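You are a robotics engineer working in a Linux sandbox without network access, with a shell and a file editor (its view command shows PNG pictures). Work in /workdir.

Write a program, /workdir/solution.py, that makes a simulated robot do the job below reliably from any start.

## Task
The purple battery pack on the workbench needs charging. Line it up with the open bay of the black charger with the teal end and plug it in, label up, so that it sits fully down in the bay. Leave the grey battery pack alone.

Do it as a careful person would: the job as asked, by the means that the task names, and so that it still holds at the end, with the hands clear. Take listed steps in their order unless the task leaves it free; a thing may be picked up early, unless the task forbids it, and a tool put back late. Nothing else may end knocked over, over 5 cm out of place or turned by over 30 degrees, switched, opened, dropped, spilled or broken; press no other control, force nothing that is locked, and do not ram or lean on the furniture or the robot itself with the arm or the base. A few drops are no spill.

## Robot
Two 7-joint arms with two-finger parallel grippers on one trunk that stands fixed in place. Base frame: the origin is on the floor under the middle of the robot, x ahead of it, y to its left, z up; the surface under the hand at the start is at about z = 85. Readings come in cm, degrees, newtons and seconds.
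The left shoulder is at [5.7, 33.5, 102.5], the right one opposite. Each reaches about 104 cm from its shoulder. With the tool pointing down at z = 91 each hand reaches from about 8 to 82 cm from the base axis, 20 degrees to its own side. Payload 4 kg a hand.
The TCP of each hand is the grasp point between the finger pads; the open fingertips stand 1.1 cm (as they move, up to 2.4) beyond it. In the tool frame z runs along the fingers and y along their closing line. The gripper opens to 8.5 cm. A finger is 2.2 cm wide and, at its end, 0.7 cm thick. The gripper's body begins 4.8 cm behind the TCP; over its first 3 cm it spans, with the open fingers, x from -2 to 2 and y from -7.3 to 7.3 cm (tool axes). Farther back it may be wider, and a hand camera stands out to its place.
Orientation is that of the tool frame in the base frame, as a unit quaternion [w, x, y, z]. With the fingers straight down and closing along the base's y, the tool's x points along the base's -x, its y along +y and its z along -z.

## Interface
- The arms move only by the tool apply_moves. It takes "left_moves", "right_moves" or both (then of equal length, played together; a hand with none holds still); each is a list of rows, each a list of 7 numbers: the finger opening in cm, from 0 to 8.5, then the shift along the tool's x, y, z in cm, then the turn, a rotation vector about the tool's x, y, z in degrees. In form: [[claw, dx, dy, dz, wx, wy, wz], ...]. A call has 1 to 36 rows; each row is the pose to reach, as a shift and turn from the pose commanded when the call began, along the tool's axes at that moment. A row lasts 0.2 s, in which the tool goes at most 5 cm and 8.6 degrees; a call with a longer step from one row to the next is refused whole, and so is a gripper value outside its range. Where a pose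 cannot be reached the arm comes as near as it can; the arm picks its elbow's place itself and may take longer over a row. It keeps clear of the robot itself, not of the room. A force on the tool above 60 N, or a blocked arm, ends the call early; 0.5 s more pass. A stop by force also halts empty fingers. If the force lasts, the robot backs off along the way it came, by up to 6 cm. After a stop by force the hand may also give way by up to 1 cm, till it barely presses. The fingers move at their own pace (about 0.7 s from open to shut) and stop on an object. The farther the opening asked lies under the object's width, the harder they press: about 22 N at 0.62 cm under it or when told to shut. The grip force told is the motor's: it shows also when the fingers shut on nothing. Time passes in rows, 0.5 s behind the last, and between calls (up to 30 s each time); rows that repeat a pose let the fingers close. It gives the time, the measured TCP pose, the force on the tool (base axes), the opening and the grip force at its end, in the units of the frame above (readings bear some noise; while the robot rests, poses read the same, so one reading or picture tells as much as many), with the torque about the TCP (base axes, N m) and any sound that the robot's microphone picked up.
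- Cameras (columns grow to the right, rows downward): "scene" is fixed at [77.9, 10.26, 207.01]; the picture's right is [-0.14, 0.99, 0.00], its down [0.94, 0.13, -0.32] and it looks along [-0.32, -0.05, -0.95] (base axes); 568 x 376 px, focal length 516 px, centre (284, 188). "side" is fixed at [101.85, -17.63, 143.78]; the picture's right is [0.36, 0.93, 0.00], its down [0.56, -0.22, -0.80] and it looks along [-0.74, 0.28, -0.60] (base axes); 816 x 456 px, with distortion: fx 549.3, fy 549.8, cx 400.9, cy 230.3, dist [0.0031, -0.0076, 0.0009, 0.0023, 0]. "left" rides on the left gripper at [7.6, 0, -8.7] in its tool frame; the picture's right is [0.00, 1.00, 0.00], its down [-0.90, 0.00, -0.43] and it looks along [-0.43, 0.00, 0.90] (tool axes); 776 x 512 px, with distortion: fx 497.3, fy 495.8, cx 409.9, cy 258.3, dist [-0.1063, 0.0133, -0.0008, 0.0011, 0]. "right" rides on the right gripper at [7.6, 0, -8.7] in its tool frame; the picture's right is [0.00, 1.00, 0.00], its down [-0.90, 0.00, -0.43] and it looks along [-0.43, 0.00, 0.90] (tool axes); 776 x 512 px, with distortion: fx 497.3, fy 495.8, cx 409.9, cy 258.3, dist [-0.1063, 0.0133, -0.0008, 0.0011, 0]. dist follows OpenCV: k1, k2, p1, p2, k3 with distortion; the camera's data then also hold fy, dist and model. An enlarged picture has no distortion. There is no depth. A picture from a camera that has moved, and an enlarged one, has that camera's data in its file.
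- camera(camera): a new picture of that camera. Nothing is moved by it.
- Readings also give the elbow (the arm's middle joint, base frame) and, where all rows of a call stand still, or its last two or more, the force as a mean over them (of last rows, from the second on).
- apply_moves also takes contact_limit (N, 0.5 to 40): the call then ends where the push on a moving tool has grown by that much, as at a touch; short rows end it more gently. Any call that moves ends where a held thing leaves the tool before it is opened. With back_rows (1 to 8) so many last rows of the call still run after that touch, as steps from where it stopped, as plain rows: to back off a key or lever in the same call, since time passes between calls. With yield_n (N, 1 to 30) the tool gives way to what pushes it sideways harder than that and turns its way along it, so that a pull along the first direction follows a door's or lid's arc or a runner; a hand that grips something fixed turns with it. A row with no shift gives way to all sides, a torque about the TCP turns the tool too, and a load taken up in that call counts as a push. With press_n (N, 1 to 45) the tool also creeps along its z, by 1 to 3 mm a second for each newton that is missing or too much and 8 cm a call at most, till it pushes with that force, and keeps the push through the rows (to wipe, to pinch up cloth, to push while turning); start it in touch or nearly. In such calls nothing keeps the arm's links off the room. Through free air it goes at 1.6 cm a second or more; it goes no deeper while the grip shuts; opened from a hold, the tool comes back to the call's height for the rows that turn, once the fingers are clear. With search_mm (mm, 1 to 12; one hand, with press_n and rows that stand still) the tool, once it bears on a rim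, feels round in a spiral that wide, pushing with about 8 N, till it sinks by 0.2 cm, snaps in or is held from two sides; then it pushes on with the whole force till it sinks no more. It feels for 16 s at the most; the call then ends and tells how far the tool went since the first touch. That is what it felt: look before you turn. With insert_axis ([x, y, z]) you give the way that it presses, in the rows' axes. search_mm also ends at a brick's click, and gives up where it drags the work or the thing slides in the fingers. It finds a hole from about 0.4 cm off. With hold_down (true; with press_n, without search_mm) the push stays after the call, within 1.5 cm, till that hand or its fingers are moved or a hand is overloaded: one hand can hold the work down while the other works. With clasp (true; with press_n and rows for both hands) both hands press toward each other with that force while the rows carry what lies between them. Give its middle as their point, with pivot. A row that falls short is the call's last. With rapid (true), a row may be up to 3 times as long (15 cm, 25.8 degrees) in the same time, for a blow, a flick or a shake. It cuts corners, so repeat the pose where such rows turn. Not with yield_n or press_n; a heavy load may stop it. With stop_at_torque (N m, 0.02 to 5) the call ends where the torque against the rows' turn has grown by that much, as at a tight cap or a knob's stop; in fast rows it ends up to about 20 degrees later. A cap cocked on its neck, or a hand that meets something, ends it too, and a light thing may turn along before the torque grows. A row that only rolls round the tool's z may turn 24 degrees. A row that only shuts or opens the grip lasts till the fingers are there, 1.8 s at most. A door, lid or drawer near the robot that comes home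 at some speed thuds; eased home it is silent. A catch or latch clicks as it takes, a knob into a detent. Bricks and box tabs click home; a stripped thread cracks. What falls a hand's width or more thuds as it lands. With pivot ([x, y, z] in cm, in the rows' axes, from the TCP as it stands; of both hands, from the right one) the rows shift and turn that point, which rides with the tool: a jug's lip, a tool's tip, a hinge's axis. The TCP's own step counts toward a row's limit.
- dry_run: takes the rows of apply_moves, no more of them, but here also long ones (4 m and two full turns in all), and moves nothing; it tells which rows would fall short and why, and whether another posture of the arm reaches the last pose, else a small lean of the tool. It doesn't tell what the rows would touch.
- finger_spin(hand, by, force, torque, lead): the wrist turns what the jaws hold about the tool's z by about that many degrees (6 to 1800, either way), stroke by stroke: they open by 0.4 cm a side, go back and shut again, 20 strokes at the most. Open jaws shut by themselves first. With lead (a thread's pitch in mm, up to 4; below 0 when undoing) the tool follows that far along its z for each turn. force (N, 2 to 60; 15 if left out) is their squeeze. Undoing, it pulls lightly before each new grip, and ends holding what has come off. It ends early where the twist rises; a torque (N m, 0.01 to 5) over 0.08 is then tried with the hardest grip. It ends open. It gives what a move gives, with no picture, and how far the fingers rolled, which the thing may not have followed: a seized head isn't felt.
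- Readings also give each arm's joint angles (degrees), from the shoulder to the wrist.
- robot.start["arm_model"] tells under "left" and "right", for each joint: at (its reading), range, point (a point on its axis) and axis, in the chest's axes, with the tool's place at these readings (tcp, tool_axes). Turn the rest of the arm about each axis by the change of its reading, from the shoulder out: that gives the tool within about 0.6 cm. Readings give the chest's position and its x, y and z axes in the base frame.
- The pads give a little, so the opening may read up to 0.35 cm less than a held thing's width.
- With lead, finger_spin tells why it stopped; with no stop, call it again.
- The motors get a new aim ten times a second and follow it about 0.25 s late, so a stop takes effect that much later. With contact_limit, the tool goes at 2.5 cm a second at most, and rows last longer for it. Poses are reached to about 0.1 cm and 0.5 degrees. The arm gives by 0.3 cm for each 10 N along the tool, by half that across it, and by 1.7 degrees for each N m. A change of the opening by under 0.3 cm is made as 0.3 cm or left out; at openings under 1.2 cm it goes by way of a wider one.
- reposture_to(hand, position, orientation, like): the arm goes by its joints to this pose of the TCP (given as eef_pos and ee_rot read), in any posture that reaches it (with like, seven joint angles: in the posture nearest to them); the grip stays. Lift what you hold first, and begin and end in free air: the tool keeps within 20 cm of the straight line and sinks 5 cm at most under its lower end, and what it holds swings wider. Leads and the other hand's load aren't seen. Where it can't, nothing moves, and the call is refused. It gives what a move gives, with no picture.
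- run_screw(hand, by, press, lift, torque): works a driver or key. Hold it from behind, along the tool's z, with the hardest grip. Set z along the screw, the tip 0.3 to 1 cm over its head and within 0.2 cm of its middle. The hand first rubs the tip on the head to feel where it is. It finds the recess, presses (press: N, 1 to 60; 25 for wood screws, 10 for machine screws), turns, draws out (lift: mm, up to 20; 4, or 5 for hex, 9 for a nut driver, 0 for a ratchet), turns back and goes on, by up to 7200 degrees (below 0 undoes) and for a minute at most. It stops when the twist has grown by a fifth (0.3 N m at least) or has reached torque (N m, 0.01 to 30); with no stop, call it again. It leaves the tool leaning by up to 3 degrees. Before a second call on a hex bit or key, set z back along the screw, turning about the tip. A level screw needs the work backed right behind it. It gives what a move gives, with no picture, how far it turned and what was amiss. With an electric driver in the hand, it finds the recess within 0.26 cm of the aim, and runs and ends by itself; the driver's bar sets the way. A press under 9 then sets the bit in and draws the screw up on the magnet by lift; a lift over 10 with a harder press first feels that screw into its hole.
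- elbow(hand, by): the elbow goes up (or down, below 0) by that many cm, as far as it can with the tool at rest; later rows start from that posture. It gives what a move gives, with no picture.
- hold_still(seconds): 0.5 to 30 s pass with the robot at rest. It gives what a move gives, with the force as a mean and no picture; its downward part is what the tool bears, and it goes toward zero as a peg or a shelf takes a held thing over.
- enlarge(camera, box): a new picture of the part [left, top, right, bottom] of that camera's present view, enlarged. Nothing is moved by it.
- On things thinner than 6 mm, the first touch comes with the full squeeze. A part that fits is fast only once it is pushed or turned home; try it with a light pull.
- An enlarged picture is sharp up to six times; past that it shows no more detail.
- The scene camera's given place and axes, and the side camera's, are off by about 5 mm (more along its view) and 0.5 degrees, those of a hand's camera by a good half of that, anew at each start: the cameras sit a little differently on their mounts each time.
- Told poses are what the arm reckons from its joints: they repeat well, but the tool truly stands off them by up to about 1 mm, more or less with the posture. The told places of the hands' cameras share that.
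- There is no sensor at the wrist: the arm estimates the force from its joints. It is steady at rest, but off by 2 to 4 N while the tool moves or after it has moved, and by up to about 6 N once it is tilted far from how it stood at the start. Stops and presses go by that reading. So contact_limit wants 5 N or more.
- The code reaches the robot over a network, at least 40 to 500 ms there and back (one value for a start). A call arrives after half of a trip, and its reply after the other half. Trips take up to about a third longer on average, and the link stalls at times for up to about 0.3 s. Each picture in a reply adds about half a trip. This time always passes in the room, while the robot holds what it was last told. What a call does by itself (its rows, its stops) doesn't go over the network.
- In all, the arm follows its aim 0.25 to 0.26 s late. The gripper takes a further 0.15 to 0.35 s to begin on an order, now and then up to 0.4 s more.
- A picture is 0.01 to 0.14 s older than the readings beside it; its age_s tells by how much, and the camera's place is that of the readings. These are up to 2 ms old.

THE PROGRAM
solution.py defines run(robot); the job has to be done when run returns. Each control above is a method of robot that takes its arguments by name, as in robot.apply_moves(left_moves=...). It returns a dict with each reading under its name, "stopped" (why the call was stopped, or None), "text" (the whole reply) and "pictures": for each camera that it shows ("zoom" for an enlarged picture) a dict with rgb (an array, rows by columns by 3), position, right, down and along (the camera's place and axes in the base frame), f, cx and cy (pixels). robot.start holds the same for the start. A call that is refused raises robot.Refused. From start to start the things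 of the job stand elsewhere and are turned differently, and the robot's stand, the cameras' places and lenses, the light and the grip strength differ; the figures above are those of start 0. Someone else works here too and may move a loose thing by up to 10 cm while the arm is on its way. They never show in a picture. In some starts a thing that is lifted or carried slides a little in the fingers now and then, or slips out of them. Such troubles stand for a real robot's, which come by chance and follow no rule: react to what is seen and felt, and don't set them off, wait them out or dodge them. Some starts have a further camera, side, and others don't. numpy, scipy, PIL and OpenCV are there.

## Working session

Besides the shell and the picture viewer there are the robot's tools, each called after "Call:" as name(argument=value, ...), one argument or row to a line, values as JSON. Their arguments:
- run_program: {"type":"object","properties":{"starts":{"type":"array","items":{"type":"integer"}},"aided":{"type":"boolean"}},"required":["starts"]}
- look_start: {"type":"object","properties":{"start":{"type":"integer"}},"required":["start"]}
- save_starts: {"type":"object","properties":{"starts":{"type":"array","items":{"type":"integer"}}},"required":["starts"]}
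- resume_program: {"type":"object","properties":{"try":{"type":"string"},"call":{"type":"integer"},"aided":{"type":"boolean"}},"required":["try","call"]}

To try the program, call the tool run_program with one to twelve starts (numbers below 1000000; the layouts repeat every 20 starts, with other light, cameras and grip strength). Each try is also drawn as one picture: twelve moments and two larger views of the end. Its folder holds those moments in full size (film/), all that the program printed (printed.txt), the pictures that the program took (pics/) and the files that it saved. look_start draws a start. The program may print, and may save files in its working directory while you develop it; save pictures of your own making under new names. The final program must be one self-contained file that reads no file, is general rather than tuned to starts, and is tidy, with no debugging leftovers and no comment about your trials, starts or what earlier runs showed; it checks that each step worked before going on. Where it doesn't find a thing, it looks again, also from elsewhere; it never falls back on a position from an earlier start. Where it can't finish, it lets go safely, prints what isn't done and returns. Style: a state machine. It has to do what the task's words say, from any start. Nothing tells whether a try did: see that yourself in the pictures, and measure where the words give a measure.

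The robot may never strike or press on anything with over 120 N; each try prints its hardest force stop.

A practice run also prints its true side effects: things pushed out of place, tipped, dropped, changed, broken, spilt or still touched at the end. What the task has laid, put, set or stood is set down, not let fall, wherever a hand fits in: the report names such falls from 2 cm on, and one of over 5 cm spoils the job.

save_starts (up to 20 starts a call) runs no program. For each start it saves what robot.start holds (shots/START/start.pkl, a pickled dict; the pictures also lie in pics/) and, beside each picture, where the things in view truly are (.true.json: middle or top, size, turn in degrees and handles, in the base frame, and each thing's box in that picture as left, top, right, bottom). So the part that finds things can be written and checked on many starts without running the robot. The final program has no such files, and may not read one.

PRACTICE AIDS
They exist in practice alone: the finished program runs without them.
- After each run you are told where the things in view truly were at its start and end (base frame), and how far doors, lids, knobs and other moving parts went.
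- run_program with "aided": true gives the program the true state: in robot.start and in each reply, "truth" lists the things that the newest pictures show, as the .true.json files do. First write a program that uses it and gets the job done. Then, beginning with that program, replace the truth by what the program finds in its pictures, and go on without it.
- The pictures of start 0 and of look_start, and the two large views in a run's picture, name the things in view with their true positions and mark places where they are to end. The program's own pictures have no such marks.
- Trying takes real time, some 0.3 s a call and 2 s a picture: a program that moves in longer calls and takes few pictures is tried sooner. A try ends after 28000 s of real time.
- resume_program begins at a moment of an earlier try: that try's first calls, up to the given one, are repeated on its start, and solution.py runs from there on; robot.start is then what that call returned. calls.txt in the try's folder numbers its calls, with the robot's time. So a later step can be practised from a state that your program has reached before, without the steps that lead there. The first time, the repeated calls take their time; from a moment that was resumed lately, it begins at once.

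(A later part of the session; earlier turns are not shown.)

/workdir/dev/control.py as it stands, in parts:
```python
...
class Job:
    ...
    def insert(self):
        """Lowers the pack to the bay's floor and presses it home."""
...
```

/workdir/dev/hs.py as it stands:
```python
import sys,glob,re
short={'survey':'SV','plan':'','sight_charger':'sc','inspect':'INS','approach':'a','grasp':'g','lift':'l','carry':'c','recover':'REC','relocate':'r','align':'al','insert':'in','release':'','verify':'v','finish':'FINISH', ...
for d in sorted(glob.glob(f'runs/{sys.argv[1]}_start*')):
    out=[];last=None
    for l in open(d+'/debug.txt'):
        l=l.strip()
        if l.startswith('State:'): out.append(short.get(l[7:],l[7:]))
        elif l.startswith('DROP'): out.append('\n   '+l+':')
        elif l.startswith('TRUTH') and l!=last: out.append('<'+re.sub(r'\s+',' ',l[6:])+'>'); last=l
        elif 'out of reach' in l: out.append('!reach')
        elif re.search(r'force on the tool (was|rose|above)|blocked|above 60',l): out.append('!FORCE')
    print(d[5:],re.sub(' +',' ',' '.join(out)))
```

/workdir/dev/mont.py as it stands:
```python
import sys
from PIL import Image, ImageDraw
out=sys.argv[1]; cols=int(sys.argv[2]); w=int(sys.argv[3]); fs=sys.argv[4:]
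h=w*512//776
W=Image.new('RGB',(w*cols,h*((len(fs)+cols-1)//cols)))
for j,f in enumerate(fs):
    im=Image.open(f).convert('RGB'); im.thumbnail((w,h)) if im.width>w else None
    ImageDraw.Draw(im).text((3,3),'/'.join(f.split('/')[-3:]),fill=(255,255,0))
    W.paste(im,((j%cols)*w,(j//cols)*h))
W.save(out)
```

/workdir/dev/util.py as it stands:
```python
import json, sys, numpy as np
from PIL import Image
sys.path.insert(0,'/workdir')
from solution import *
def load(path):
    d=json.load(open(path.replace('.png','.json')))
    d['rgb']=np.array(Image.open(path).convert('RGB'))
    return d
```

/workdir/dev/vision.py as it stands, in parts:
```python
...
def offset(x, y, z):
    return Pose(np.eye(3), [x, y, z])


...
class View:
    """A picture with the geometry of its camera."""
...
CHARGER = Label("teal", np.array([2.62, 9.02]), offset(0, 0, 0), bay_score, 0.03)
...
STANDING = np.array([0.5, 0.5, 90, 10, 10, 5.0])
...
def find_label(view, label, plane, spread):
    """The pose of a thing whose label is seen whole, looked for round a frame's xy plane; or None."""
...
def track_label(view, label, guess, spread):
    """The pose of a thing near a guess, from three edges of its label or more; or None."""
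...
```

Call:
run_program(
  starts=[0,3,4,6,8,13],
  aided=true,
)

```text
start 0: the program ran to its end; ended at 1025 s after 427 calls; force stops 0; side effects: charger was pushed out of place; picture: runs/015_start0/film.png
truly, at the start (base frame, cm): purple battery pack middle [63.6, -0.2, 87.7], turned 4.0 degrees; charger bay top [48.0, 2.0, 88.0], turned 90.0 degrees; disc sander plug middle [35.2, 37.0, 97.0], turned 90.0 degrees; disc sander middle [63.5, 31.7, 97.6], turned 90.0 degrees; sanding disc middle [65.9, 31.0, 99.5], turned to -0.0 degrees (shut 0.0, open 360.0); oil jug middle [51.0, -18.0, 90.5], turned -180.0 degrees; battery charger plug middle [35.2, 11.0, 97.0], turned 90.0 degrees; disc sander cord middle [40.0, 34.8, 87.2]; new deal batten middle [40.0, -27.0, 86.7], turned 90.0 degrees; beeswax block middle [58.0, -10.0, 86.1], turned 90.0 degrees; battery charger cord middle [38.2, 8.3, 87.4]; battery charger middle [50.0, 2.0, 87.7], turned 90.0 degrees; hand brush middle [65.5, -24.9, 88.9], turned 90.0 degrees; oil pot middle [54.0, -33.0, 87.5], turned 90.0 degrees; scouring sponge middle [73.0, -10.0, 86.6]; stirring stick middle [76.0, 11.5, 85.2], turned 90.0 degrees
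truly, at the end (base frame, cm): purple battery pack middle [76.0, 2.1, 88.3], turned -177.0 degrees; charger bay top [52.6, 4.1, 88.0], turned 92.0 degrees; disc sander plug middle [35.2, 37.0, 97.0], turned 90.0 degrees; battery charger plug middle [35.2, 11.0, 97.0], turned 90.0 degrees; disc sander cord middle [40.0, 34.8, 87.2]; new deal batten middle [40.0, -27.0, 86.7], turned 90.0 degrees; disc sander middle [63.5, 31.7, 97.6], turned 90.0 degrees; sanding disc middle [65.9, 31.0, 99.5], turned to -0.0 degrees (shut 0.0, open 360.0); oil jug middle [51.0, -18.0, 90.5], turned -180.0 degrees; oil pot middle [54.0, -33.0, 87.5], turned 90.0 degrees; battery charger cord middle [40.6, 8.9, 87.5]; rough pine board middle [50.0, -55.0, 85.9], turned 90.0 degrees; hand brush middle [65.5, -24.9, 88.9], turned 90.0 degrees
truly, parts that move: sanding disc turns from 0 (shut) to 360 (open) degrees: -0 at the start, -0 to -0 on the way, -0 at the end; moisture meter key slides from 0 (shut) to 2 (open) mm: -0 at the start, -0 to -0 on the way, -0 at the end
The pack slipped out of the fingers.
The pack slipped out of the fingers.
Not done: the purple pack is not seated in the charger.

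start 3: the program ran to its end; ended at 205 s after 138 calls; force stops 0; side effects: none; picture: runs/015_start3/film.png
truly, at the start (base frame, cm): purple battery pack middle [63.0, 1.4, 87.7], turned 37.0 degrees; charger bay top [43.0, 2.0, 88.0], turned 90.0 degrees; oil jug middle [46.0, -18.0, 90.5], turned -180.0 degrees; battery charger plug middle [30.2, 11.0, 97.0], turned 90.0 degrees; disc sander plug middle [30.2, 37.0, 97.0], turned 90.0 degrees; sanding disc middle [60.9, 31.0, 99.5], turned to -0.0 degrees (shut 0.0, open 360.0); disc sander middle [58.5, 31.7, 97.6], turned 90.0 degrees; hand brush middle [60.5, -24.9, 88.9], turned 90.0 degrees; new deal batten middle [35.0, -27.0, 86.7], turned 90.0 degrees; beeswax block middle [53.0, -10.0, 86.1], turned 90.0 degrees; oil pot middle [49.0, -33.0, 87.5], turned 90.0 degrees; battery charger middle [45.0, 2.0, 87.7], turned 90.0 degrees; battery charger cord middle [33.2, 8.3, 87.4]; disc sander cord middle [35.0, 34.8, 87.2]; scouring sponge middle [68.0, -10.0, 86.6]; paint brush middle [69.0, -26.0, 85.8], turned 90.0 degrees
truly, at the end (base frame, cm): purple battery pack middle [43.2, 2.0, 90.8], turned 90.0 degrees; charger bay top [43.1, 2.0, 88.0], turned 90.0 degrees; disc sander plug middle [30.2, 37.0, 97.0], turned 90.0 degrees; disc sander middle [58.5, 31.7, 97.6], turned 90.0 degrees; sanding disc middle [60.9, 31.0, 99.5], turned to -0.0 degrees (shut 0.0, open 360.0); battery charger plug middle [30.2, 11.0, 97.0], turned 90.0 degrees; disc sander cord middle [35.0, 34.8, 87.2]; new deal batten middle [35.0, -27.0, 86.7], turned 90.0 degrees; oil jug middle [46.0, -18.0, 90.5], turned -180.0 degrees; oil pot middle [49.0, -33.0, 87.5], turned 90.0 degrees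; hand brush middle [60.5, -24.9, 88.9], turned 90.0 degrees; rough pine board middle [45.0, -55.0, 85.9], turned 90.0 degrees; battery charger cord middle [33.2, 8.3, 87.4]
truly, parts that move: sanding disc turns from 0 (shut) to 360 (open) degrees: -0 at the start, -0 to -0 on the way, -0 at the end; moisture meter key slides from 0 (shut) to 2 (open) mm: -0 at the start, -0 to -0 on the way, -0 at the end
The pack slipped out of the fingers.
The pack slipped out of the fingers.
The pack slipped out of the fingers.
The pack slipped out of the fingers.
The pack slipped out of the fingers.
The purple pack sits fully down in the charger, label up, its arrow to the teal end.

start 4: the program ran to its end; ended at 437 s after 275 calls; force stops 0; side effects: none; picture: runs/015_start4/film.png
truly, at the start (base frame, cm): purple battery pack middle [67.9, -6.3, 87.7], turned 34.0 degrees; charger bay top [48.1, -8.0, 88.0], turned 90.0 degrees; disc sander plug middle [35.2, 27.0, 97.0], turned 90.0 degrees; battery charger plug middle [35.2, 1.0, 97.0], turned 90.0 degrees; oil jug middle [51.0, -28.0, 90.5], turned -180.0 degrees; disc sander middle [63.5, 21.7, 97.6], turned 90.0 degrees; sanding disc middle [66.0, 21.0, 99.5], turned to -0.0 degrees (shut 0.0, open 360.0); disc sander cord middle [40.0, 24.8, 87.2]; new deal batten middle [40.0, -37.0, 86.7], turned 90.0 degrees; battery charger middle [50.0, -8.0, 87.7], turned 90.0 degrees; battery charger cord middle [38.2, -1.7, 87.4]; beeswax block middle [58.0, -20.0, 86.1], turned 90.0 degrees; hand brush middle [65.5, -34.9, 88.9], turned 90.0 degrees; oil pot middle [54.0, -43.0, 87.5], turned 90.0 degrees; scouring sponge middle [73.0, -20.0, 86.6]; paint brush middle [74.0, -36.0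, 85.8], turned 90.0 degrees
truly, at the end (base frame, cm): purple battery pack middle [47.9, -8.0, 90.8], turned 90.0 degrees; charger bay top [47.8, -8.0, 88.0], turned 90.0 degrees; disc sander plug middle [35.2, 27.0, 97.0], turned 90.0 degrees; new deal batten middle [40.0, -37.0, 86.7], turned 90.0 degrees; oil jug middle [51.0, -28.0, 90.5], turned -180.0 degrees; disc sander cord middle [40.0, 24.8, 87.2]; disc sander middle [63.5, 21.7, 97.6], turned 90.0 degrees; sanding disc middle [66.0, 21.0, 99.5], turned to -0.0 degrees (shut 0.0, open 360.0); oil pot middle [54.0, -43.0, 87.5], turned 90.0 degrees; battery charger plug middle [35.2, 1.0, 97.0], turned 90.0 degrees; hand brush middle [65.5, -34.9, 88.9], turned 90.0 degrees; beeswax block middle [57.9, -21.7, 86.1], turned 79.0 degrees; battery charger middle [49.8, -8.0, 87.7], turned 90.0 degrees
truly, parts that move: sanding disc turns from 0 (shut) to 360 (open) degrees: -0 at the start, -0 to -0 on the way, -0 at the end; moisture meter key slides from 0 (shut) to 2 (open) mm: -0 at the start, -0 to -0 on the way, -0 at the end
The pack slipped out of the fingers.
The pack slipped out of the fingers.
The pack slipped out of the fingers.
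The pack slipped out of the fingers.
The pack slipped out of the fingers.
The pack slipped out of the fingers.
The purple pack sits fully down in the charger, label up, its arrow to the teal end.

start 6: the program ran to its end; ended at 526 s after 284 calls; force stops 0; side effects: none; picture: runs/015_start6/film.png
truly, at the start (base frame, cm): purple battery pack middle [61.5, 8.0, 87.7], turned -89.0 degrees; charger bay top [48.1, -3.0, 88.0], turned 90.0 degrees; disc sander plug middle [35.2, 32.0, 97.0], turned 90.0 degrees; battery charger plug middle [35.2, 6.0, 97.0], turned 90.0 degrees; oil jug middle [51.0, -23.0, 90.5], turned -180.0 degrees; disc sander middle [63.5, 26.7, 97.6], turned 90.0 degrees; disc sander cord middle [40.0, 29.8, 87.2]; new deal batten middle [40.0, -32.0, 86.7], turned 90.0 degrees; sanding disc middle [65.9, 26.0, 99.5], turned to -0.0 degrees (shut 0.0, open 360.0); battery charger middle [50.0, -3.0, 87.7], turned 90.0 degrees; beeswax block middle [58.0, -15.0, 86.1], turned 90.0 degrees; battery charger cord middle [38.2, 3.3, 87.4]; hand brush middle [65.5, -29.9, 88.9], turned 90.0 degrees; oil pot middle [54.0, -38.0, 87.5], turned 90.0 degrees; scouring sponge middle [73.0, -15.0, 86.6]; paint brush middle [74.0, -31.0, 85.8], turned 90.0 degrees
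truly, at the end (base frame, cm): purple battery pack middle [48.2, -2.9, 90.8], turned 90.0 degrees; charger bay top [48.0, -3.0, 88.0], turned 90.0 degrees; disc sander plug middle [35.2, 32.0, 97.0], turned 90.0 degrees; disc sander cord middle [40.0, 29.8, 87.2]; new deal batten middle [40.0, -32.0, 86.7], turned 90.0 degrees; oil jug middle [51.0, -23.0, 90.5], turned -180.0 degrees; disc sander middle [63.5, 26.7, 97.6], turned 90.0 degrees; battery charger plug middle [35.2, 6.0, 97.0], turned 90.0 degrees; sanding disc middle [65.9, 26.0, 99.5], turned to -0.0 degrees (shut 0.0, open 360.0); oil pot middle [54.0, -38.0, 87.5], turned 90.0 degrees; hand brush middle [65.5, -29.9, 88.9], turned 90.0 degrees
truly, parts that move: sanding disc turns from 0 (shut) to 360 (open) degrees: -0 at the start, -0 to -0 on the way, -0 at the end; moisture meter key slides from 0 (shut) to 2 (open) mm: -0 at the start, -0 to -0 on the way, -0 at the end
The pack slipped out of the fingers.
The pack slipped out of the fingers.
The pack slipped out of the fingers.
The pack slipped out of the fingers.
The pack slipped out of the fingers.
The purple pack sits fully down in the charger, label up, its arrow to the teal end.

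start 8: the program ran to its end; ended at 257 s after 206 calls; force stops 0; side effects: none; picture: runs/015_start8/film.png
truly, at the start (base frame, cm): purple battery pack middle [62.6, -2.9, 87.7], turned 94.0 degrees; charger bay top [43.0, -3.0, 88.0], turned 90.0 degrees; battery charger plug middle [30.2, 6.0, 97.0], turned 90.0 degrees; disc sander middle [58.5, 26.6, 97.6], turned 90.0 degrees; oil jug middle [46.0, -23.0, 90.5], turned -180.0 degrees; sanding disc middle [61.0, 26.0, 99.5], turned to -0.0 degrees (shut 0.0, open 360.0); disc sander plug middle [30.2, 32.0, 97.0], turned 90.0 degrees; beeswax block middle [53.0, -15.0, 86.1], turned 90.0 degrees; disc sander cord middle [35.1, 29.8, 87.2]; battery charger middle [45.0, -3.0, 87.7], turned 90.0 degrees; battery charger cord middle [33.2, 3.2, 87.4]; hand brush middle [60.5, -30.0, 88.9], turned 90.0 degrees; new deal batten middle [35.0, -32.0, 86.7], turned 90.0 degrees; oil pot middle [49.0, -38.0, 87.5], turned 90.0 degrees; scouring sponge middle [68.0, -15.0, 86.6]; paint brush middle [69.0, -31.0, 85.8], turned 90.0 degrees
truly, at the end (base frame, cm): purple battery pack middle [69.5, -2.9, 90.1], turned 91.0 degrees; charger bay top [43.0, -3.0, 88.0], turned 90.0 degrees; disc sander plug middle [30.2, 32.0, 97.0], turned 90.0 degrees; disc sander middle [58.5, 26.6, 97.6], turned 90.0 degrees; disc sander cord middle [35.1, 29.8, 87.2]; sanding disc middle [61.0, 26.0, 99.5], turned to -0.0 degrees (shut 0.0, open 360.0); oil jug middle [46.0, -23.0, 90.5], turned -180.0 degrees; new deal batten middle [35.0, -32.0, 86.7], turned 90.0 degrees; oil pot middle [49.0, -38.0, 87.5], turned 90.0 degrees; battery charger plug middle [30.2, 6.0, 97.0], turned 90.0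 degrees; hand brush middle [60.5, -30.0, 88.9], turned 90.0 degrees; beeswax block middle [53.0, -15.0, 86.1], turned 90.0 degrees; rough pine board middle [45.0, -60.0, 85.9], turned 90.0 degrees
truly, parts that move: sanding disc turns from 0 (shut) to 360 (open) degrees: -0 at the start, -0 to -0 on the way, -0 at the end; moisture meter key slides from 0 (shut) to 2 (open) mm: -0 at the start, -0 to -0 on the way, -0 at the end
The pack slipped out of the fingers.
The pack slipped out of the fingers.
The pack slipped out of the fingers.
The pack slipped out of the fingers.
The pack slipped out of the fingers.
Not done: the purple pack is not seated in the charger.

start 13: the program ran to its end; ended at 179 s after 106 calls; force stops 0; side effects: none; picture: runs/015_start13/film.png
truly, at the start (base frame, cm): purple battery pack middle [64.0, -1.3, 87.7], turned 176.0 degrees; charger bay top [48.0, -3.0, 88.0], turned 90.0 degrees; battery charger plug middle [35.2, 6.0, 97.0], turned 90.0 degrees; disc sander plug middle [35.2, 32.0, 97.0], turned 90.0 degrees; battery charger cord middle [38.2, 3.2, 87.4]; disc sander middle [63.5, 26.6, 97.6], turned 90.0 degrees; sanding disc middle [66.0, 26.0, 99.5], turned to -0.0 degrees (shut 0.0, open 360.0); battery charger middle [50.0, -3.0, 87.7], turned 90.0 degrees; disc sander cord middle [40.1, 29.8, 87.2]; oil jug middle [51.0, -23.0, 90.5], turned -180.0 degrees; new deal batten middle [40.0, -32.0, 86.7], turned 90.0 degrees; beeswax block middle [58.0, -15.0, 86.1], turned 90.0 degrees; oil pot middle [54.0, -38.0, 87.5], turned 90.0 degrees; hand brush middle [65.5, -30.0, 88.9], turned 90.0 degrees; stirring stick middle [76.0, 6.5, 85.2], turned 90.0 degrees
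truly, at the end (base frame, cm): purple battery pack middle [48.2, -3.2, 90.8], turned 90.0 degrees; charger bay top [48.1, -3.0, 88.0], turned 90.0 degrees; disc sander plug middle [35.2, 32.0, 97.0], turned 90.0 degrees; disc sander cord middle [40.1, 29.8, 87.2]; new deal batten middle [40.0, -32.0, 86.7], turned 90.0 degrees; oil jug middle [51.0, -23.0, 90.5], turned -180.0 degrees; disc sander middle [63.5, 26.6, 97.6], turned 90.0 degrees; battery charger plug middle [35.2, 6.0, 97.0], turned 90.0 degrees; sanding disc middle [66.0, 26.0, 99.5], turned to -0.0 degrees (shut 0.0, open 360.0); oil pot middle [54.0, -38.0, 87.5], turned 90.0 degrees; hand brush middle [65.5, -30.0, 88.9], turned 90.0 degrees
truly, parts that move: sanding disc turns from 0 (shut) to 360 (open) degrees: -0 at the start, -0 to -0 on the way, -0 at the end; moisture meter key slides from 0 (shut) to 2 (open) mm: -0 at the start, -0 to -0 on the way, -0 at the end
The pack slipped out of the fingers.
The pack slipped out of the fingers.
The purple pack sits fully down in the charger, label up, its arrow to the teal end.
```

```bash
cd /workdir && python dev/hs.py 015 | cut -c1-700
```

```text
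015_start0 SV sc <[15.6 -2.2 87.7] yaw 4.0 tilt 0> a g l c 
 DROP edge [9.3 6.6 5.4] 11.7 -0.9 -103: REC r INS <[15.9 -1.3 88.3] yaw -56.0 tilt 90> a g l REC r INS <[15.9 -1.2 88.3] yaw 157.0 tilt 90> a g l c TIP INS <[28. 0.3 88.3] yaw -177.0 tilt 90> sc <[23.3 -1.8 88.3] yaw -177.0 tilt 90> a g !FORCE INS !reach a ROOM INS !reach !reach a !FORCE a !reach a !reach a !FORCE a !FORCE a ROOM !reach !FORCE INS !reach !reach a ROOM g INS !reach a ROOM INS !reach <[23.3 -1.9 88.3] yaw -177.0 tilt 90> a !FORCE a !reach a !reach a ROOM !reach !FORCE INS !reach a !FORCE a !reach a !reach a ROOM g !FORCE INS !reach a ROOM INS !reach <[23.3 -2. 88.3] yaw -177.0 tilt 90> a ROOM !reach !FORCE INS !reach a ROOM g !FORCE INS !reach a ROOM INS !reach !reach a ROOM 
015_start13 SV sc <[16. 1.7 87.7] yaw 176.0 tilt 0> a g l c 
 DROP edge [9.3 6.6 5.4] 9.8 -0.3 65: REC r INS <[16.5 -2.6 88.3] yaw 155.0 tilt 90> sc <[16.4 -2.6 88.3] yaw 155.0 tilt 90> a g l c TIP INS <[21.2 0.1 87.7] yaw 180.0 tilt 0> a g l c 
 DROP bay [9.3 6.6 5.4] -0.9 -0.5 3: REC r v FINISH
015_start3 SV sc <[19.8 -0.6 87.7] yaw 37.0 tilt 0> a g l c 
 DROP edge [9.3 6.6 5.4] 9.1 0.5 -57: REC r <[ 9.1 0.5 93.2] yaw 34.0 tilt 0> a g l c 
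 DROP bay [9.3 6.6 5.4] -0.9 0.5 175: REC r <[ 0.1 -0.1 90.8] yaw -90.0 tilt 0> a g l c 
 DROP any [9.3 6.6 5.4] 3.5 -0.2 -179: REC r <[ 1.6 -0.2 92.2] yaw -90.0 tilt 21> a g l c 
 DROP edge [9.3 6.6 5.4] 10.7 -0.5 170: REC r INS <[ 1.2 -0.1 92.1] yaw -90.0 tilt 19> a g l c 
 DROP bay [9.3 6.6 5.4] -1.1 -1.1 7: REC r <[-1.3 -1.1 92.7] yaw 97.0 tilt 0> a g l c al in v FINISH
015_start4 SV sc <[19.7 1.8 87.7] yaw 34.0 tilt 0> a r INS <[14.4 5.9 87.7] yaw 37.0 tilt 0> a g l c 
 DROP edge [9.3 6.6 5.4] 9.5 0.6 -51: REC r INS <[16.4 1.1 88.3] yaw 89.0 tilt 90> a g l c TIP INS <[21.3 0.2 87.7] yaw 0.0 tilt 0> a g l c 
 DROP bay [9.3 6.6 5.4] 0.5 -1.1 -18: REC r INS SV <[21.5 0.3 87.7] yaw 0.0 tilt 0> a g l c 
 DROP any [9.3 6.6 5.4] 10.5 0.6 -83: REC r <[13.6 0. 87.7] yaw -1.0 tilt 0> a ROOM <[14.7 4.2 87.7] yaw -1.0 tilt 0> a g l REC r <[15. 4.3 87.7] yaw 0.0 tilt 0> a g l c 
 DROP edge [9.3 6.6 5.4] 10.8 -0.6 -113: REC r INS <[16.1 -3.2 88.3] yaw -10.0 tilt 90> a g l c TIP INS <[24.3 0. 87.7] yaw 0.0 tilt 0> a g l c 
 DROP bay [9.3 6.6 5.4] 1.1 -2.4 -160: REC r INS <[12.9 -0.4 87.7] yaw 4.0 tilt 0> a ROOM <[14.8 -5.5 87.7] yaw 4.0 tilt 0> a g l c al in v FINISH
015_start6 SV sc <[13.5 11.1 87.7] yaw -89.0 tilt 0> a g l c 
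 DROP edge [9.3 6.6 5.4] 11.6 -0.9 162: REC r INS <[18.4 -2.1 89.6] yaw -107.0 tilt 90> sc <[18.4 -2.2 89.6] yaw -107.0 tilt 90> a g l c TIP INS <[21.4 0.2 87.7] yaw -89.0 tilt 0> a g l c 
 DROP bay [9.3 6.6 5.4] -1.4 -1.0 0: REC r <[-0.1 -0.1 91.7] yaw 91.0 tilt 12> a g l c 
 DROP any [9.3 6.6 5.4] 9.1 -1.5 0: REC r INS <[18.1 0. 89.6] yaw 82.0 tilt 90> a g l c TIP INS <[20.6 -0.1 87.7] yaw 95.0 tilt 0> a g l c 
 DROP edge [9.3 6.6 5.4] 9.8 0.7 -11: REC r INS <[17.6 -1. 89.6] yaw 93.0 tilt 90> a g l c TIP INS <[21.2 0.2 87.7] yaw 91.0 tilt 0> a g l c 
 DROP bay [9.3 6.6 5.4] 4.0 -2.4 -1: REC r <[ 2.9 -2.2 93. ] yaw 86.0 tilt 4> a g l c al in v FINISH
015_start8 SV sc <[19.5 0. 87.7] yaw 94.0 tilt 0> a g l REC r <[19.6 0.7 87.7] yaw 101.0 tilt 0> a g l REC r <[19.5 0.7 87.7] yaw 101.0 tilt 0> a g l REC r <[19.6 0.7 87.7] yaw 101.0 tilt 0> a g l c 
 DROP edge [9.3 6.6 5.4] 9.3 -0.3 6: REC r INS <[17.6 2.2 89.6] yaw 83.0 tilt 90> a g l c TIP REC r INS <[26.4 0. 90.1] yaw 91.0 tilt 140> a !reach !reach sc <[26.5 0.1 90.1] yaw 91.0 tilt 140> a !reach !reach a !reach !reach a !reach !reach a !reach !reach a !reach !reach a !reach !reach a !reach !reach a !reach !reach a !reach !reach a !reach !reach a !reach !reach a !reach !reach a !reach !reach a !reach !reach a !reach !reach a !reach !reach a !reach !reach a !reach !reach a !reach !reach a !reach !reach a !reach !reach a !reach !reach a !reach !reach a !reach !reach a !reach !reach a !reach !reach a !reach !reach give_up report_failure
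```

```bash
cd /workdir && cat > dev/lg.py <<'E'
import sys,re
# lg.py dir pattern nth count
L=open(sys.argv[1]+'/debug.txt').read().split('\n')
i=[k for k,l in enumerate(L) if sys.argv[2] in l][int(sys.argv[3])]
b=int(sys.argv[5]) if len(sys.argv)>5 else 0
for l in L[max(i-b,0):i+int(sys.argv[4])]:
    l=re.sub(r'\(\w+ hand\)|the commanded pose is now the measured one|approached as far as the arm can|None \[\]|the force on the tool','',l)
    print(re.sub(r'\s+',' ',l)[:260])
E
python dev/lg.py runs/015_start0 "State: tip_over" 0 14 22
```

```text
 body [9.3 5.4 6.6] [ 0 -1 0] [63.87 0.78 91.54] [ 0. 0. 67.1] 0.06
State: plan
TRUTH [15.9 -1.2 88.3] yaw 157.0 tilt 90
 grip right 180 0 -2.9
State: approach
 125.2 right [59.79, 1.09, 98.26] -112.7 8.52 [0.4, -2.1, 0.7] [30.5, 50.2, -5.3, 40.5, 4.0, 89.4, 33.3] E [34.1, -17.11, 129.51] 
 128.3 right [63.88, 0.7, 95.28] -112.7 8.52 [-1.2, -0.4, 1.0] [28.9, 57.8, -4.9, 30.0, 4.1, 92.3, 35.9] E [37.41, -16.31, 124.89] 
 misfit 0.09300911854103344
 room 1.31
State: grasp
 131.9 right [63.89, 0.82, 90.39] -112.7 8.52 [0.3, -2.2, -0.5] [28.7, 58.9, -5.1, 36.7, 4.1, 84.9, 35.6] E [37.8, -16.21, 124.3] 
 between [63.87 0.78 91.54] [ 0. 0. 67.1]
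 134.6 right [63.89, 0.82, 90.36] -113.1 5.4 [-1.1, -3.7, 0.0] [28.7, 58.8, -5.0, 36.8, 4.1, 84.8, 35.2] E [37.8, -16.21, 124.3] 
State: lift
 held [63.87 0.78 91.54] [ 0. 0. 67.1] in grip [-0.05 0.01 -0.03] [-0.4 -0.2 0.2]
 137.3 right [63.81, 0.84, 98.11] -113.1 5.4 [-0.8, -0.9, -4.6] [29.3, 59.5, -4.8, 21.3, 4.0, 99.7, 35.8] E [37.79, -15.7, 123.88] 
 held [63.79 0.8 99.29] [ 0. 0. 67.1] in grip [-0.05 0.01 -0.03] [-0.4 -0.2 0.2]
State: carry
 140.8 right [48.18, 1.93, 98.16] -113.1 5.48 [-1.7, -1.6, -2.8] [36.7, 35.7, -4.9, 68.5, 2.7, 76.2, 25.5] E [26.01, -18.81, 136.71] 
 held [48.16 1.89 99.34] [ 0. 0. 67.1] in grip [-0.05 0.01 -0.03] [-0.4 -0.2 0.2]
 143.1 right [47.97, 2.03, 98.1] -89.9 5.4 [-1.8, -0.7, -2.0] [34.2, 36.1, -10.5, 68.3, 6.4, 76.6, 45.9] E [26.8, -19.59, 136.49] 
 held [47.97 1.99 99.28] [-0.1 0.2 90.3] in grip [-0.05 0.01 -0.03] [-0.4 -0.2 0.2]
State: tip_over
TIP [9.3 5.4 6.6] [ 0 -1 0]
 147.2 right [70.19, 2.02, 98.02] -90.9 5.48 [-4.1, -3.6, -5.6] [57.6, 41.8, 27.3, 86.1, 51.0, 20.8, 3.1] E [21.71, -9.5, 133.7] 
 held [69.24 1.98 98.71] [-53.9 -0.2 89.8] in grip [-0.05 0.01 -0.03] [-0.4 -0.2 0.2]
 149.4 right [70.22, 1.95, 93.44] -89.7 5.48 [-2.1, -3.6, -5.1] [61.7, 47.4, 34.7, 89.0, 53.9, 13.4, -5.1] E [21.4, -5.82, 130.71] 
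 held [69.27 1.9 94.13] [-54.1 0.2 90.4] in grip [-0.05 0.01 -0.03] [-0.4 -0.2 0.2]
 151.9 right elbow 2.1 [70.25, 1.93, 93.48] -89.7 5.48 [-3.4, -5.1, -4.9] [52.3, 44.6, 18.2, 88.5, 74.8, 22.4, -19.1] E [24.61, -9.9, 132.29] 
 153.5 right [70.2, 2.04, 92.89] -90.2 3.96 [-4.5, -4.2, -2.2] [52.7, 45.2, 18.8, 88.6, 75.5, 21.6, -20.6] E [24.57, -9.5, 132.02] stopped in row 1 : changed by as much as was asked; the commanded pose now lies on the row's line, as far along as the tool got [
 155.5 right [70.23, 2.05, 93.22] -90.2 0.0 [-3.4, -4.3, -2.4] [52.5, 44.9, 18.4, 88.5, 75.0, 21.9, -19.7] E [24.61, -9.69, 132.2] 
 157.9 right [70.31, 1.94, 93.35] -90.1 7.36 [-1.9, -3.3, 1.0] [52.0, 44.6, 18.0, 88.3, 74.4, 22.1, -18.8] E [24.7, -9.91, 132.3] 
 160.7 right [67.02, 1.99, 95.64] -90.2 7.44 [-2.6, -5.5, -1.8] [55.1, 40.1, 17.9, 92.7, 74.4, 24.5, -19.3] E [22.1, -10.99, 134.51] 
 162.3 right [66.98, 1.94, 103.62] -90.2 7.44 [-4.2, -3.9, -2.9] [49.8, 33.0, 9.4, 87.3, 62.2, 32.8, 0.0] E [21.29, -15.8, 137.71] 
 164.4 right [66.97, 1.96, 103.59] -90.2 8.52 [-4.2, -3.8, -2.9] [49.8, 33.1, 9.5, 87.3, 62.2, 32.8, -0.1] E [21.3, -15.69, 137.7] 
State: inspect
```

```bash
cd /workdir && python dev/lg.py runs/015_start0 "State: inspect" 2 48 | cut -c1-215
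```

```text
State: inspect
 167.2 right [48.0, 2.03, 112.96] -90.5 8.52 [0.1, -0.3, 0.8] [33.3, 35.6, -17.0, 42.5, 10.2, 102.6, 44.5] E [26.7, -20.11, 136.81] 
 170.7 right [56.41, 0.0, 111.04] -153.0 8.52 [-0.6, -0.6, 0.8] [25.9, 40.1, -8.3, 37.6, -3.1, 97.4, -5.9] E [30.6, -21.7, 134.69] 
 174.1 right [64.9, -1.92, 109.11] 145.4 8.52 [-1.5, -1.8, 1.5] [30.3, 35.9, 6.4, 51.1, -5.0, 73.4, -61.1] E [27.6, -20.99, 136.49] 
 pack None
 178.6 right [66.65, -1.75, 108.61] -153.1 8.52 [-1.8, -1.5, -0.1] [29.3, 49.9, 0.1, 22.9, 4.7, 96.1, -1.0] E [34.3, -17.71, 129.6] 
 182.5 right [68.52, -1.64, 108.07] -92.6 8.52 [-2.3, -2.5, -0.8] [20.4, 34.2, -13.1, 61.2, 11.5, 55.6, 57.3] E [28.3, -25.29, 137.39] 
 pack None
 body [9.3 5.4 6.6] [ 0 -1 0] [76.01 2.36 91.42] [ 0. 0. 92.1] 0.09
State: plan
TRUTH [28. 0.3 88.3] yaw -177.0 tilt 90
 grip left 0 30 39.7
 188.1 right [48.01, 1.89, 113.03] -92.4 8.52 [-0.4, -1.7, 2.3] [34.3, 35.1, -13.7, 42.8, 8.0, 102.4, 43.8] E [26.2, -19.9, 136.99] 
 191.9 right [35.92, -33.96, 120.62] -35.0 8.52 [0.0, -0.9, 0.7] [-10.8, -0.8, -8.4, 77.9, -0.1, 102.8, 147.4] E [5.18, -33.42, 144.6] 
State: sight_charger
 195.5 left [47.96, 1.85, 113.05] 34.9 8.52 [-0.5, 1.1, 0.4] [22.7, 33.5, -31.6, 49.0, 16.9, 101.2, 98.5] E [27.4, 24.69, 137.8] 
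 199.0 left [51.26, 1.9, 107.49] 107.4 8.52 [-1.3, 0.2, 0.6] [27.1, 34.6, -15.8, 54.4, 9.0, 91.6, 32.7] E [27.39, 22.7, 137.2] 
 202.5 left [54.43, 1.96, 101.85] 179.9 8.52 [-0.8, 0.3, 1.1] [32.6, 38.8, 0.1, 55.8, -0.1, 85.7, -32.4] E [28.52, 19.31, 135.3] 
 charger [60.07 4.34 90.5 ] [ 0. -0. 2.]
 207.3 left [55.24, 1.95, 101.81] 90.3 8.52 [-0.7, 0.6, 0.2] [24.0, 41.1, -19.1, 53.6, 12.5, 86.9, 50.4] E [31.39, 22.27, 134.29] 
 211.3 left [56.02, 2.01, 101.92] 0.1 8.52 [-0.4, 0.8, 0.4] [17.1, 44.9, -37.5, 51.5, 25.5, 89.8, 134.3] E [34.31, 25.0, 132.51] 
 charger [59.7 4.35 90.41] [-0. -0. 2.2]
 error [-0.01 0.21 -0. ]
State: plan
TRUTH [23.3 -1.8 88.3] yaw -177.0 tilt 90
 grip left 0 30 31.8
State: approach
 214.3 left elbow 2.1 [55.94, 2.07, 101.91] 0.2 8.52 [-0.3, 0.9, 1.3] [24.6, 41.5, -16.8, 52.3, 11.0, 87.2, 142.0] E [31.5, 21.99, 134.1] 
 218.4 left [57.95, 4.23, 102.45] 91.8 8.52 [-0.1, -0.9, 1.0] [30.1, 41.8, 2.9, 48.9, -1.9, 89.6, 60.3] E [30.61, 19.39, 133.8] 
 220.4 left [70.17, 2.77, 98.56] 91.9 8.52 [-0.2, 1.2, -0.5] [10.0, 54.1, -9.5, 39.9, -21.3, 77.8, 76.0] E [39.61, 27.59, 127.19] 
 224.1 left [75.8, 2.37, 95.67] 92.5 8.52 [0.7, 0.6, -0.2] [12.0, 73.0, -6.6, 3.4, -22.7, 94.4, 70.4] E [45.4, 25.21, 114.9] None ['the left upper arm leant on something, up to 37 N', 'hardest press of base, trunk o
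 misfit 0.05229591836734694
 room 8.74
State: grasp
 226.9 left [75.82, 2.71, 97.39] 92.8 8.52 [-0.4, 1.6, 0.1] [12.0, 72.2, -6.4, 1.6, -22.4, 95.9, 69.5] E [45.29, 25.2, 115.42] stopped in row 1 : the arm was blocked (upper arm on something outside); ['the left uppe
 between [76.01 2.36 91.42] [ 0. 0. 92.1]
 228.8 left [75.81, 2.43, 95.68] 92.3 8.52 [0.4, 0.6, 0.6] [12.0, 72.9, -6.6, 3.4, -22.6, 94.5, 70.6] E [45.4, 25.1, 114.9] None ['hardest press of base, trunk or arm so far: 48 N', 'stops so far: 1']
State: inspect
 232.3 left [52.71, 3.95, 113.08] 92.6 8.52 [-0.1, 0.4, -0.4] [33.4, 35.3, 4.7, 41.5, -3.1, 103.2, 57.1] E [26.6, 20.1, 136.8] None ['hardest press of base, trunk or arm so far: 48 N', 'stops so far: 1']
 234.7 left [70.25, 3.35, 109.2] 92.6 8.52 [-0.1, 0.6, -0.3] [26.1, 43.8, 3.9, 36.3, -2.6, 79.9, 65.0] E [32.39, 20.7, 132.81] None ['hardest press of base, trunk or arm so far: 48 N', 'stops so far: 1']
 pack None
 238.0 left [70.03, 4.24, 108.71] 127.4 8.52 [-0.4, 0.6, 0.4] [24.6, 58.9, 10.0, 2.8, -9.3, 106.4, 29.4] E [39.0, 18.51, 124.11] None ['left hand out of reach, : row 8 (row 8: joint 4 at its end (1 is at the shoulde
 242.3 left [69.83, 5.26, 108.32] 172.9 8.52 [-0.6, -0.1, 0.2] [34.4, 63.7, 115.8, 28.4, -111.4, 113.4, -2.9] E [38.2, 12.7, 120.6] None ['hardest press of base, trunk or arm so far: 48 N', 'stops so far: 1']
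 246.6 left elbow 9.7 [69.83, 5.37, 108.37] 173.0 8.52 [-1.4, 0.6, 0.5] [24.3, 48.8, 18.4, 27.1, -22.5, 91.8, -11.1] E [35.21, 20.4, 130.11] None ['hardest press of base, trunk or arm so far: 48 N', 'stops so far: 1
 249.8 left [69.7, 6.47, 108.0] -142.1 8.52 [-0.5, -0.2, 0.5] [37.3, 33.1, 28.9, 65.2, -23.0, 55.9, -49.6] E [24.89, 19.4, 137.49] None ['hardest press of base, trunk or arm so far: 48 N', 'stops so far: 1']
 pack None
 body [9.3 5.4 6.6] [ 0 -1 0] [76.02 2.17 91.48] [ 0. 0. 92.7] 0.07
State: plan
```

```bash
cd /workdir && cat > dev/t_ch.py <<'E'
import glob,sys,json
sys.path.insert(0,'/workdir/dev')
from util import *
np.set_printoptions(suppress=True,precision=1)
for f in sorted(glob.glob(sys.argv[1]+'/pics/*.png'))[:int(sys.argv[2])]:
    p=load(f); v=View(p)
    c=find_label(v,CHARGER,offset(0,0,90.5),STANDING) or track_label(v,CHARGER,offset(55.2,2,90.5),STANDING)
    print(f.split('/')[-1][:-4], c and (c.p, round(c.yaw)), end=' | ')
E
python dev/t_ch.py runs/015_start0 48; grep -n "leant\|hardest" runs/015_start0/debug.txt | head -2 | cut -c1-50
```

```text
000_left (array([54.8,  3. , 91. ]), 0) | 000_right (array([55.5,  1.7, 90.9]), 0) | 000_scene (array([55.3,  3. , 91.7]), 0) | 000_side (array([55.9,  2.4, 90.7]), -1) | 006_scene (array([55.4,  3. , 92.4]), 0) | 010_right (array([55.5,  1.8, 91. ]), 0) | 015_right (array([55. ,  2.2, 91. ]), 0) | 016_right (array([55. ,  2.2, 91. ]), 0) | 022_right (array([55.3,  2.3, 90.9]), 0) | 025_right None | 027_right None | 031_right (array([55.4,  2.2, 90.9]), 0) | 041_right (array([55.5,  2.1, 91. ]), 0) | 046_right (array([55.1,  2.2, 91.2]), 0) | 050_right (array([55. ,  1.7, 91.2]), 0) | 051_right (array([55. ,  1.7, 91.1]), 0) | 054_right (array([55. ,  1.8, 91.1]), 0) | 056_right None | 059_right None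 | 065_right (array([55. ,  1.8, 91.1]), 0) | 072_right (array([55.2,  2.2, 91.2]), 0) | 076_right (array([54.9,  1.6, 91. ]), 0) | 077_right (array([54.9,  1.6, 91. ]), 0) | 081_right (array([55. ,  1.8, 91.1]), 0) | 084_right None | 086_right None | 088_right (array([55.1,  1.8, 91.2]), 0) | 091_right (array([55. ,  1.8, 91. ]), 0) | 093_right (array([55.1,  1.7, 91. ]), 0) | 095_right None | 098_right None | 111_right (array([59.7,  4.5, 91.2]), 2) | 115_right (array([59.4,  4. , 90.9]), 2) | 116_right (array([59.4,  4. , 90.9]), 2) | 124_left (array([60.1,  4.3, 90.5]), 2) | 128_left (array([59.7,  4.4, 90.4]), 2) | 129_left (array([59.7,  4.3, 90.4]), 2) | 135_left None | 137_left None | 141_left (array([59.9,  4.2, 90.4]), 2) | 147_left None | 148_left None | 156_left None | 165_left (array([59.9,  4.2, 90.5]), 2) | 171_left None | 172_left None | 180_left None | 182_left None | 149:    224.1 left  [75.8, 2.37, 95.67] 92.5 8.52 
153:    226.9 left  [75.82, 2.71, 97.39] 92.8 8.52
```

```bash
cd /workdir && python dev/mont.py /tmp/m.png 3 520 runs/015_start0/pics/{086,088,091,093,095,098}_right.png; grep -n "" runs/015_start0/calls.txt | sed -n 86,92p >/dev/null; ls runs/015_start0/film | tr '\n' ' '
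```

```text
00_0s.png 01_33s.png 02_75s.png 03_118s.png 04_167s.png 05_238s.png 06_373s.png 07_513s.png 08_671s.png 09_788s.png 10_921s.png 11_1025s.png 
```

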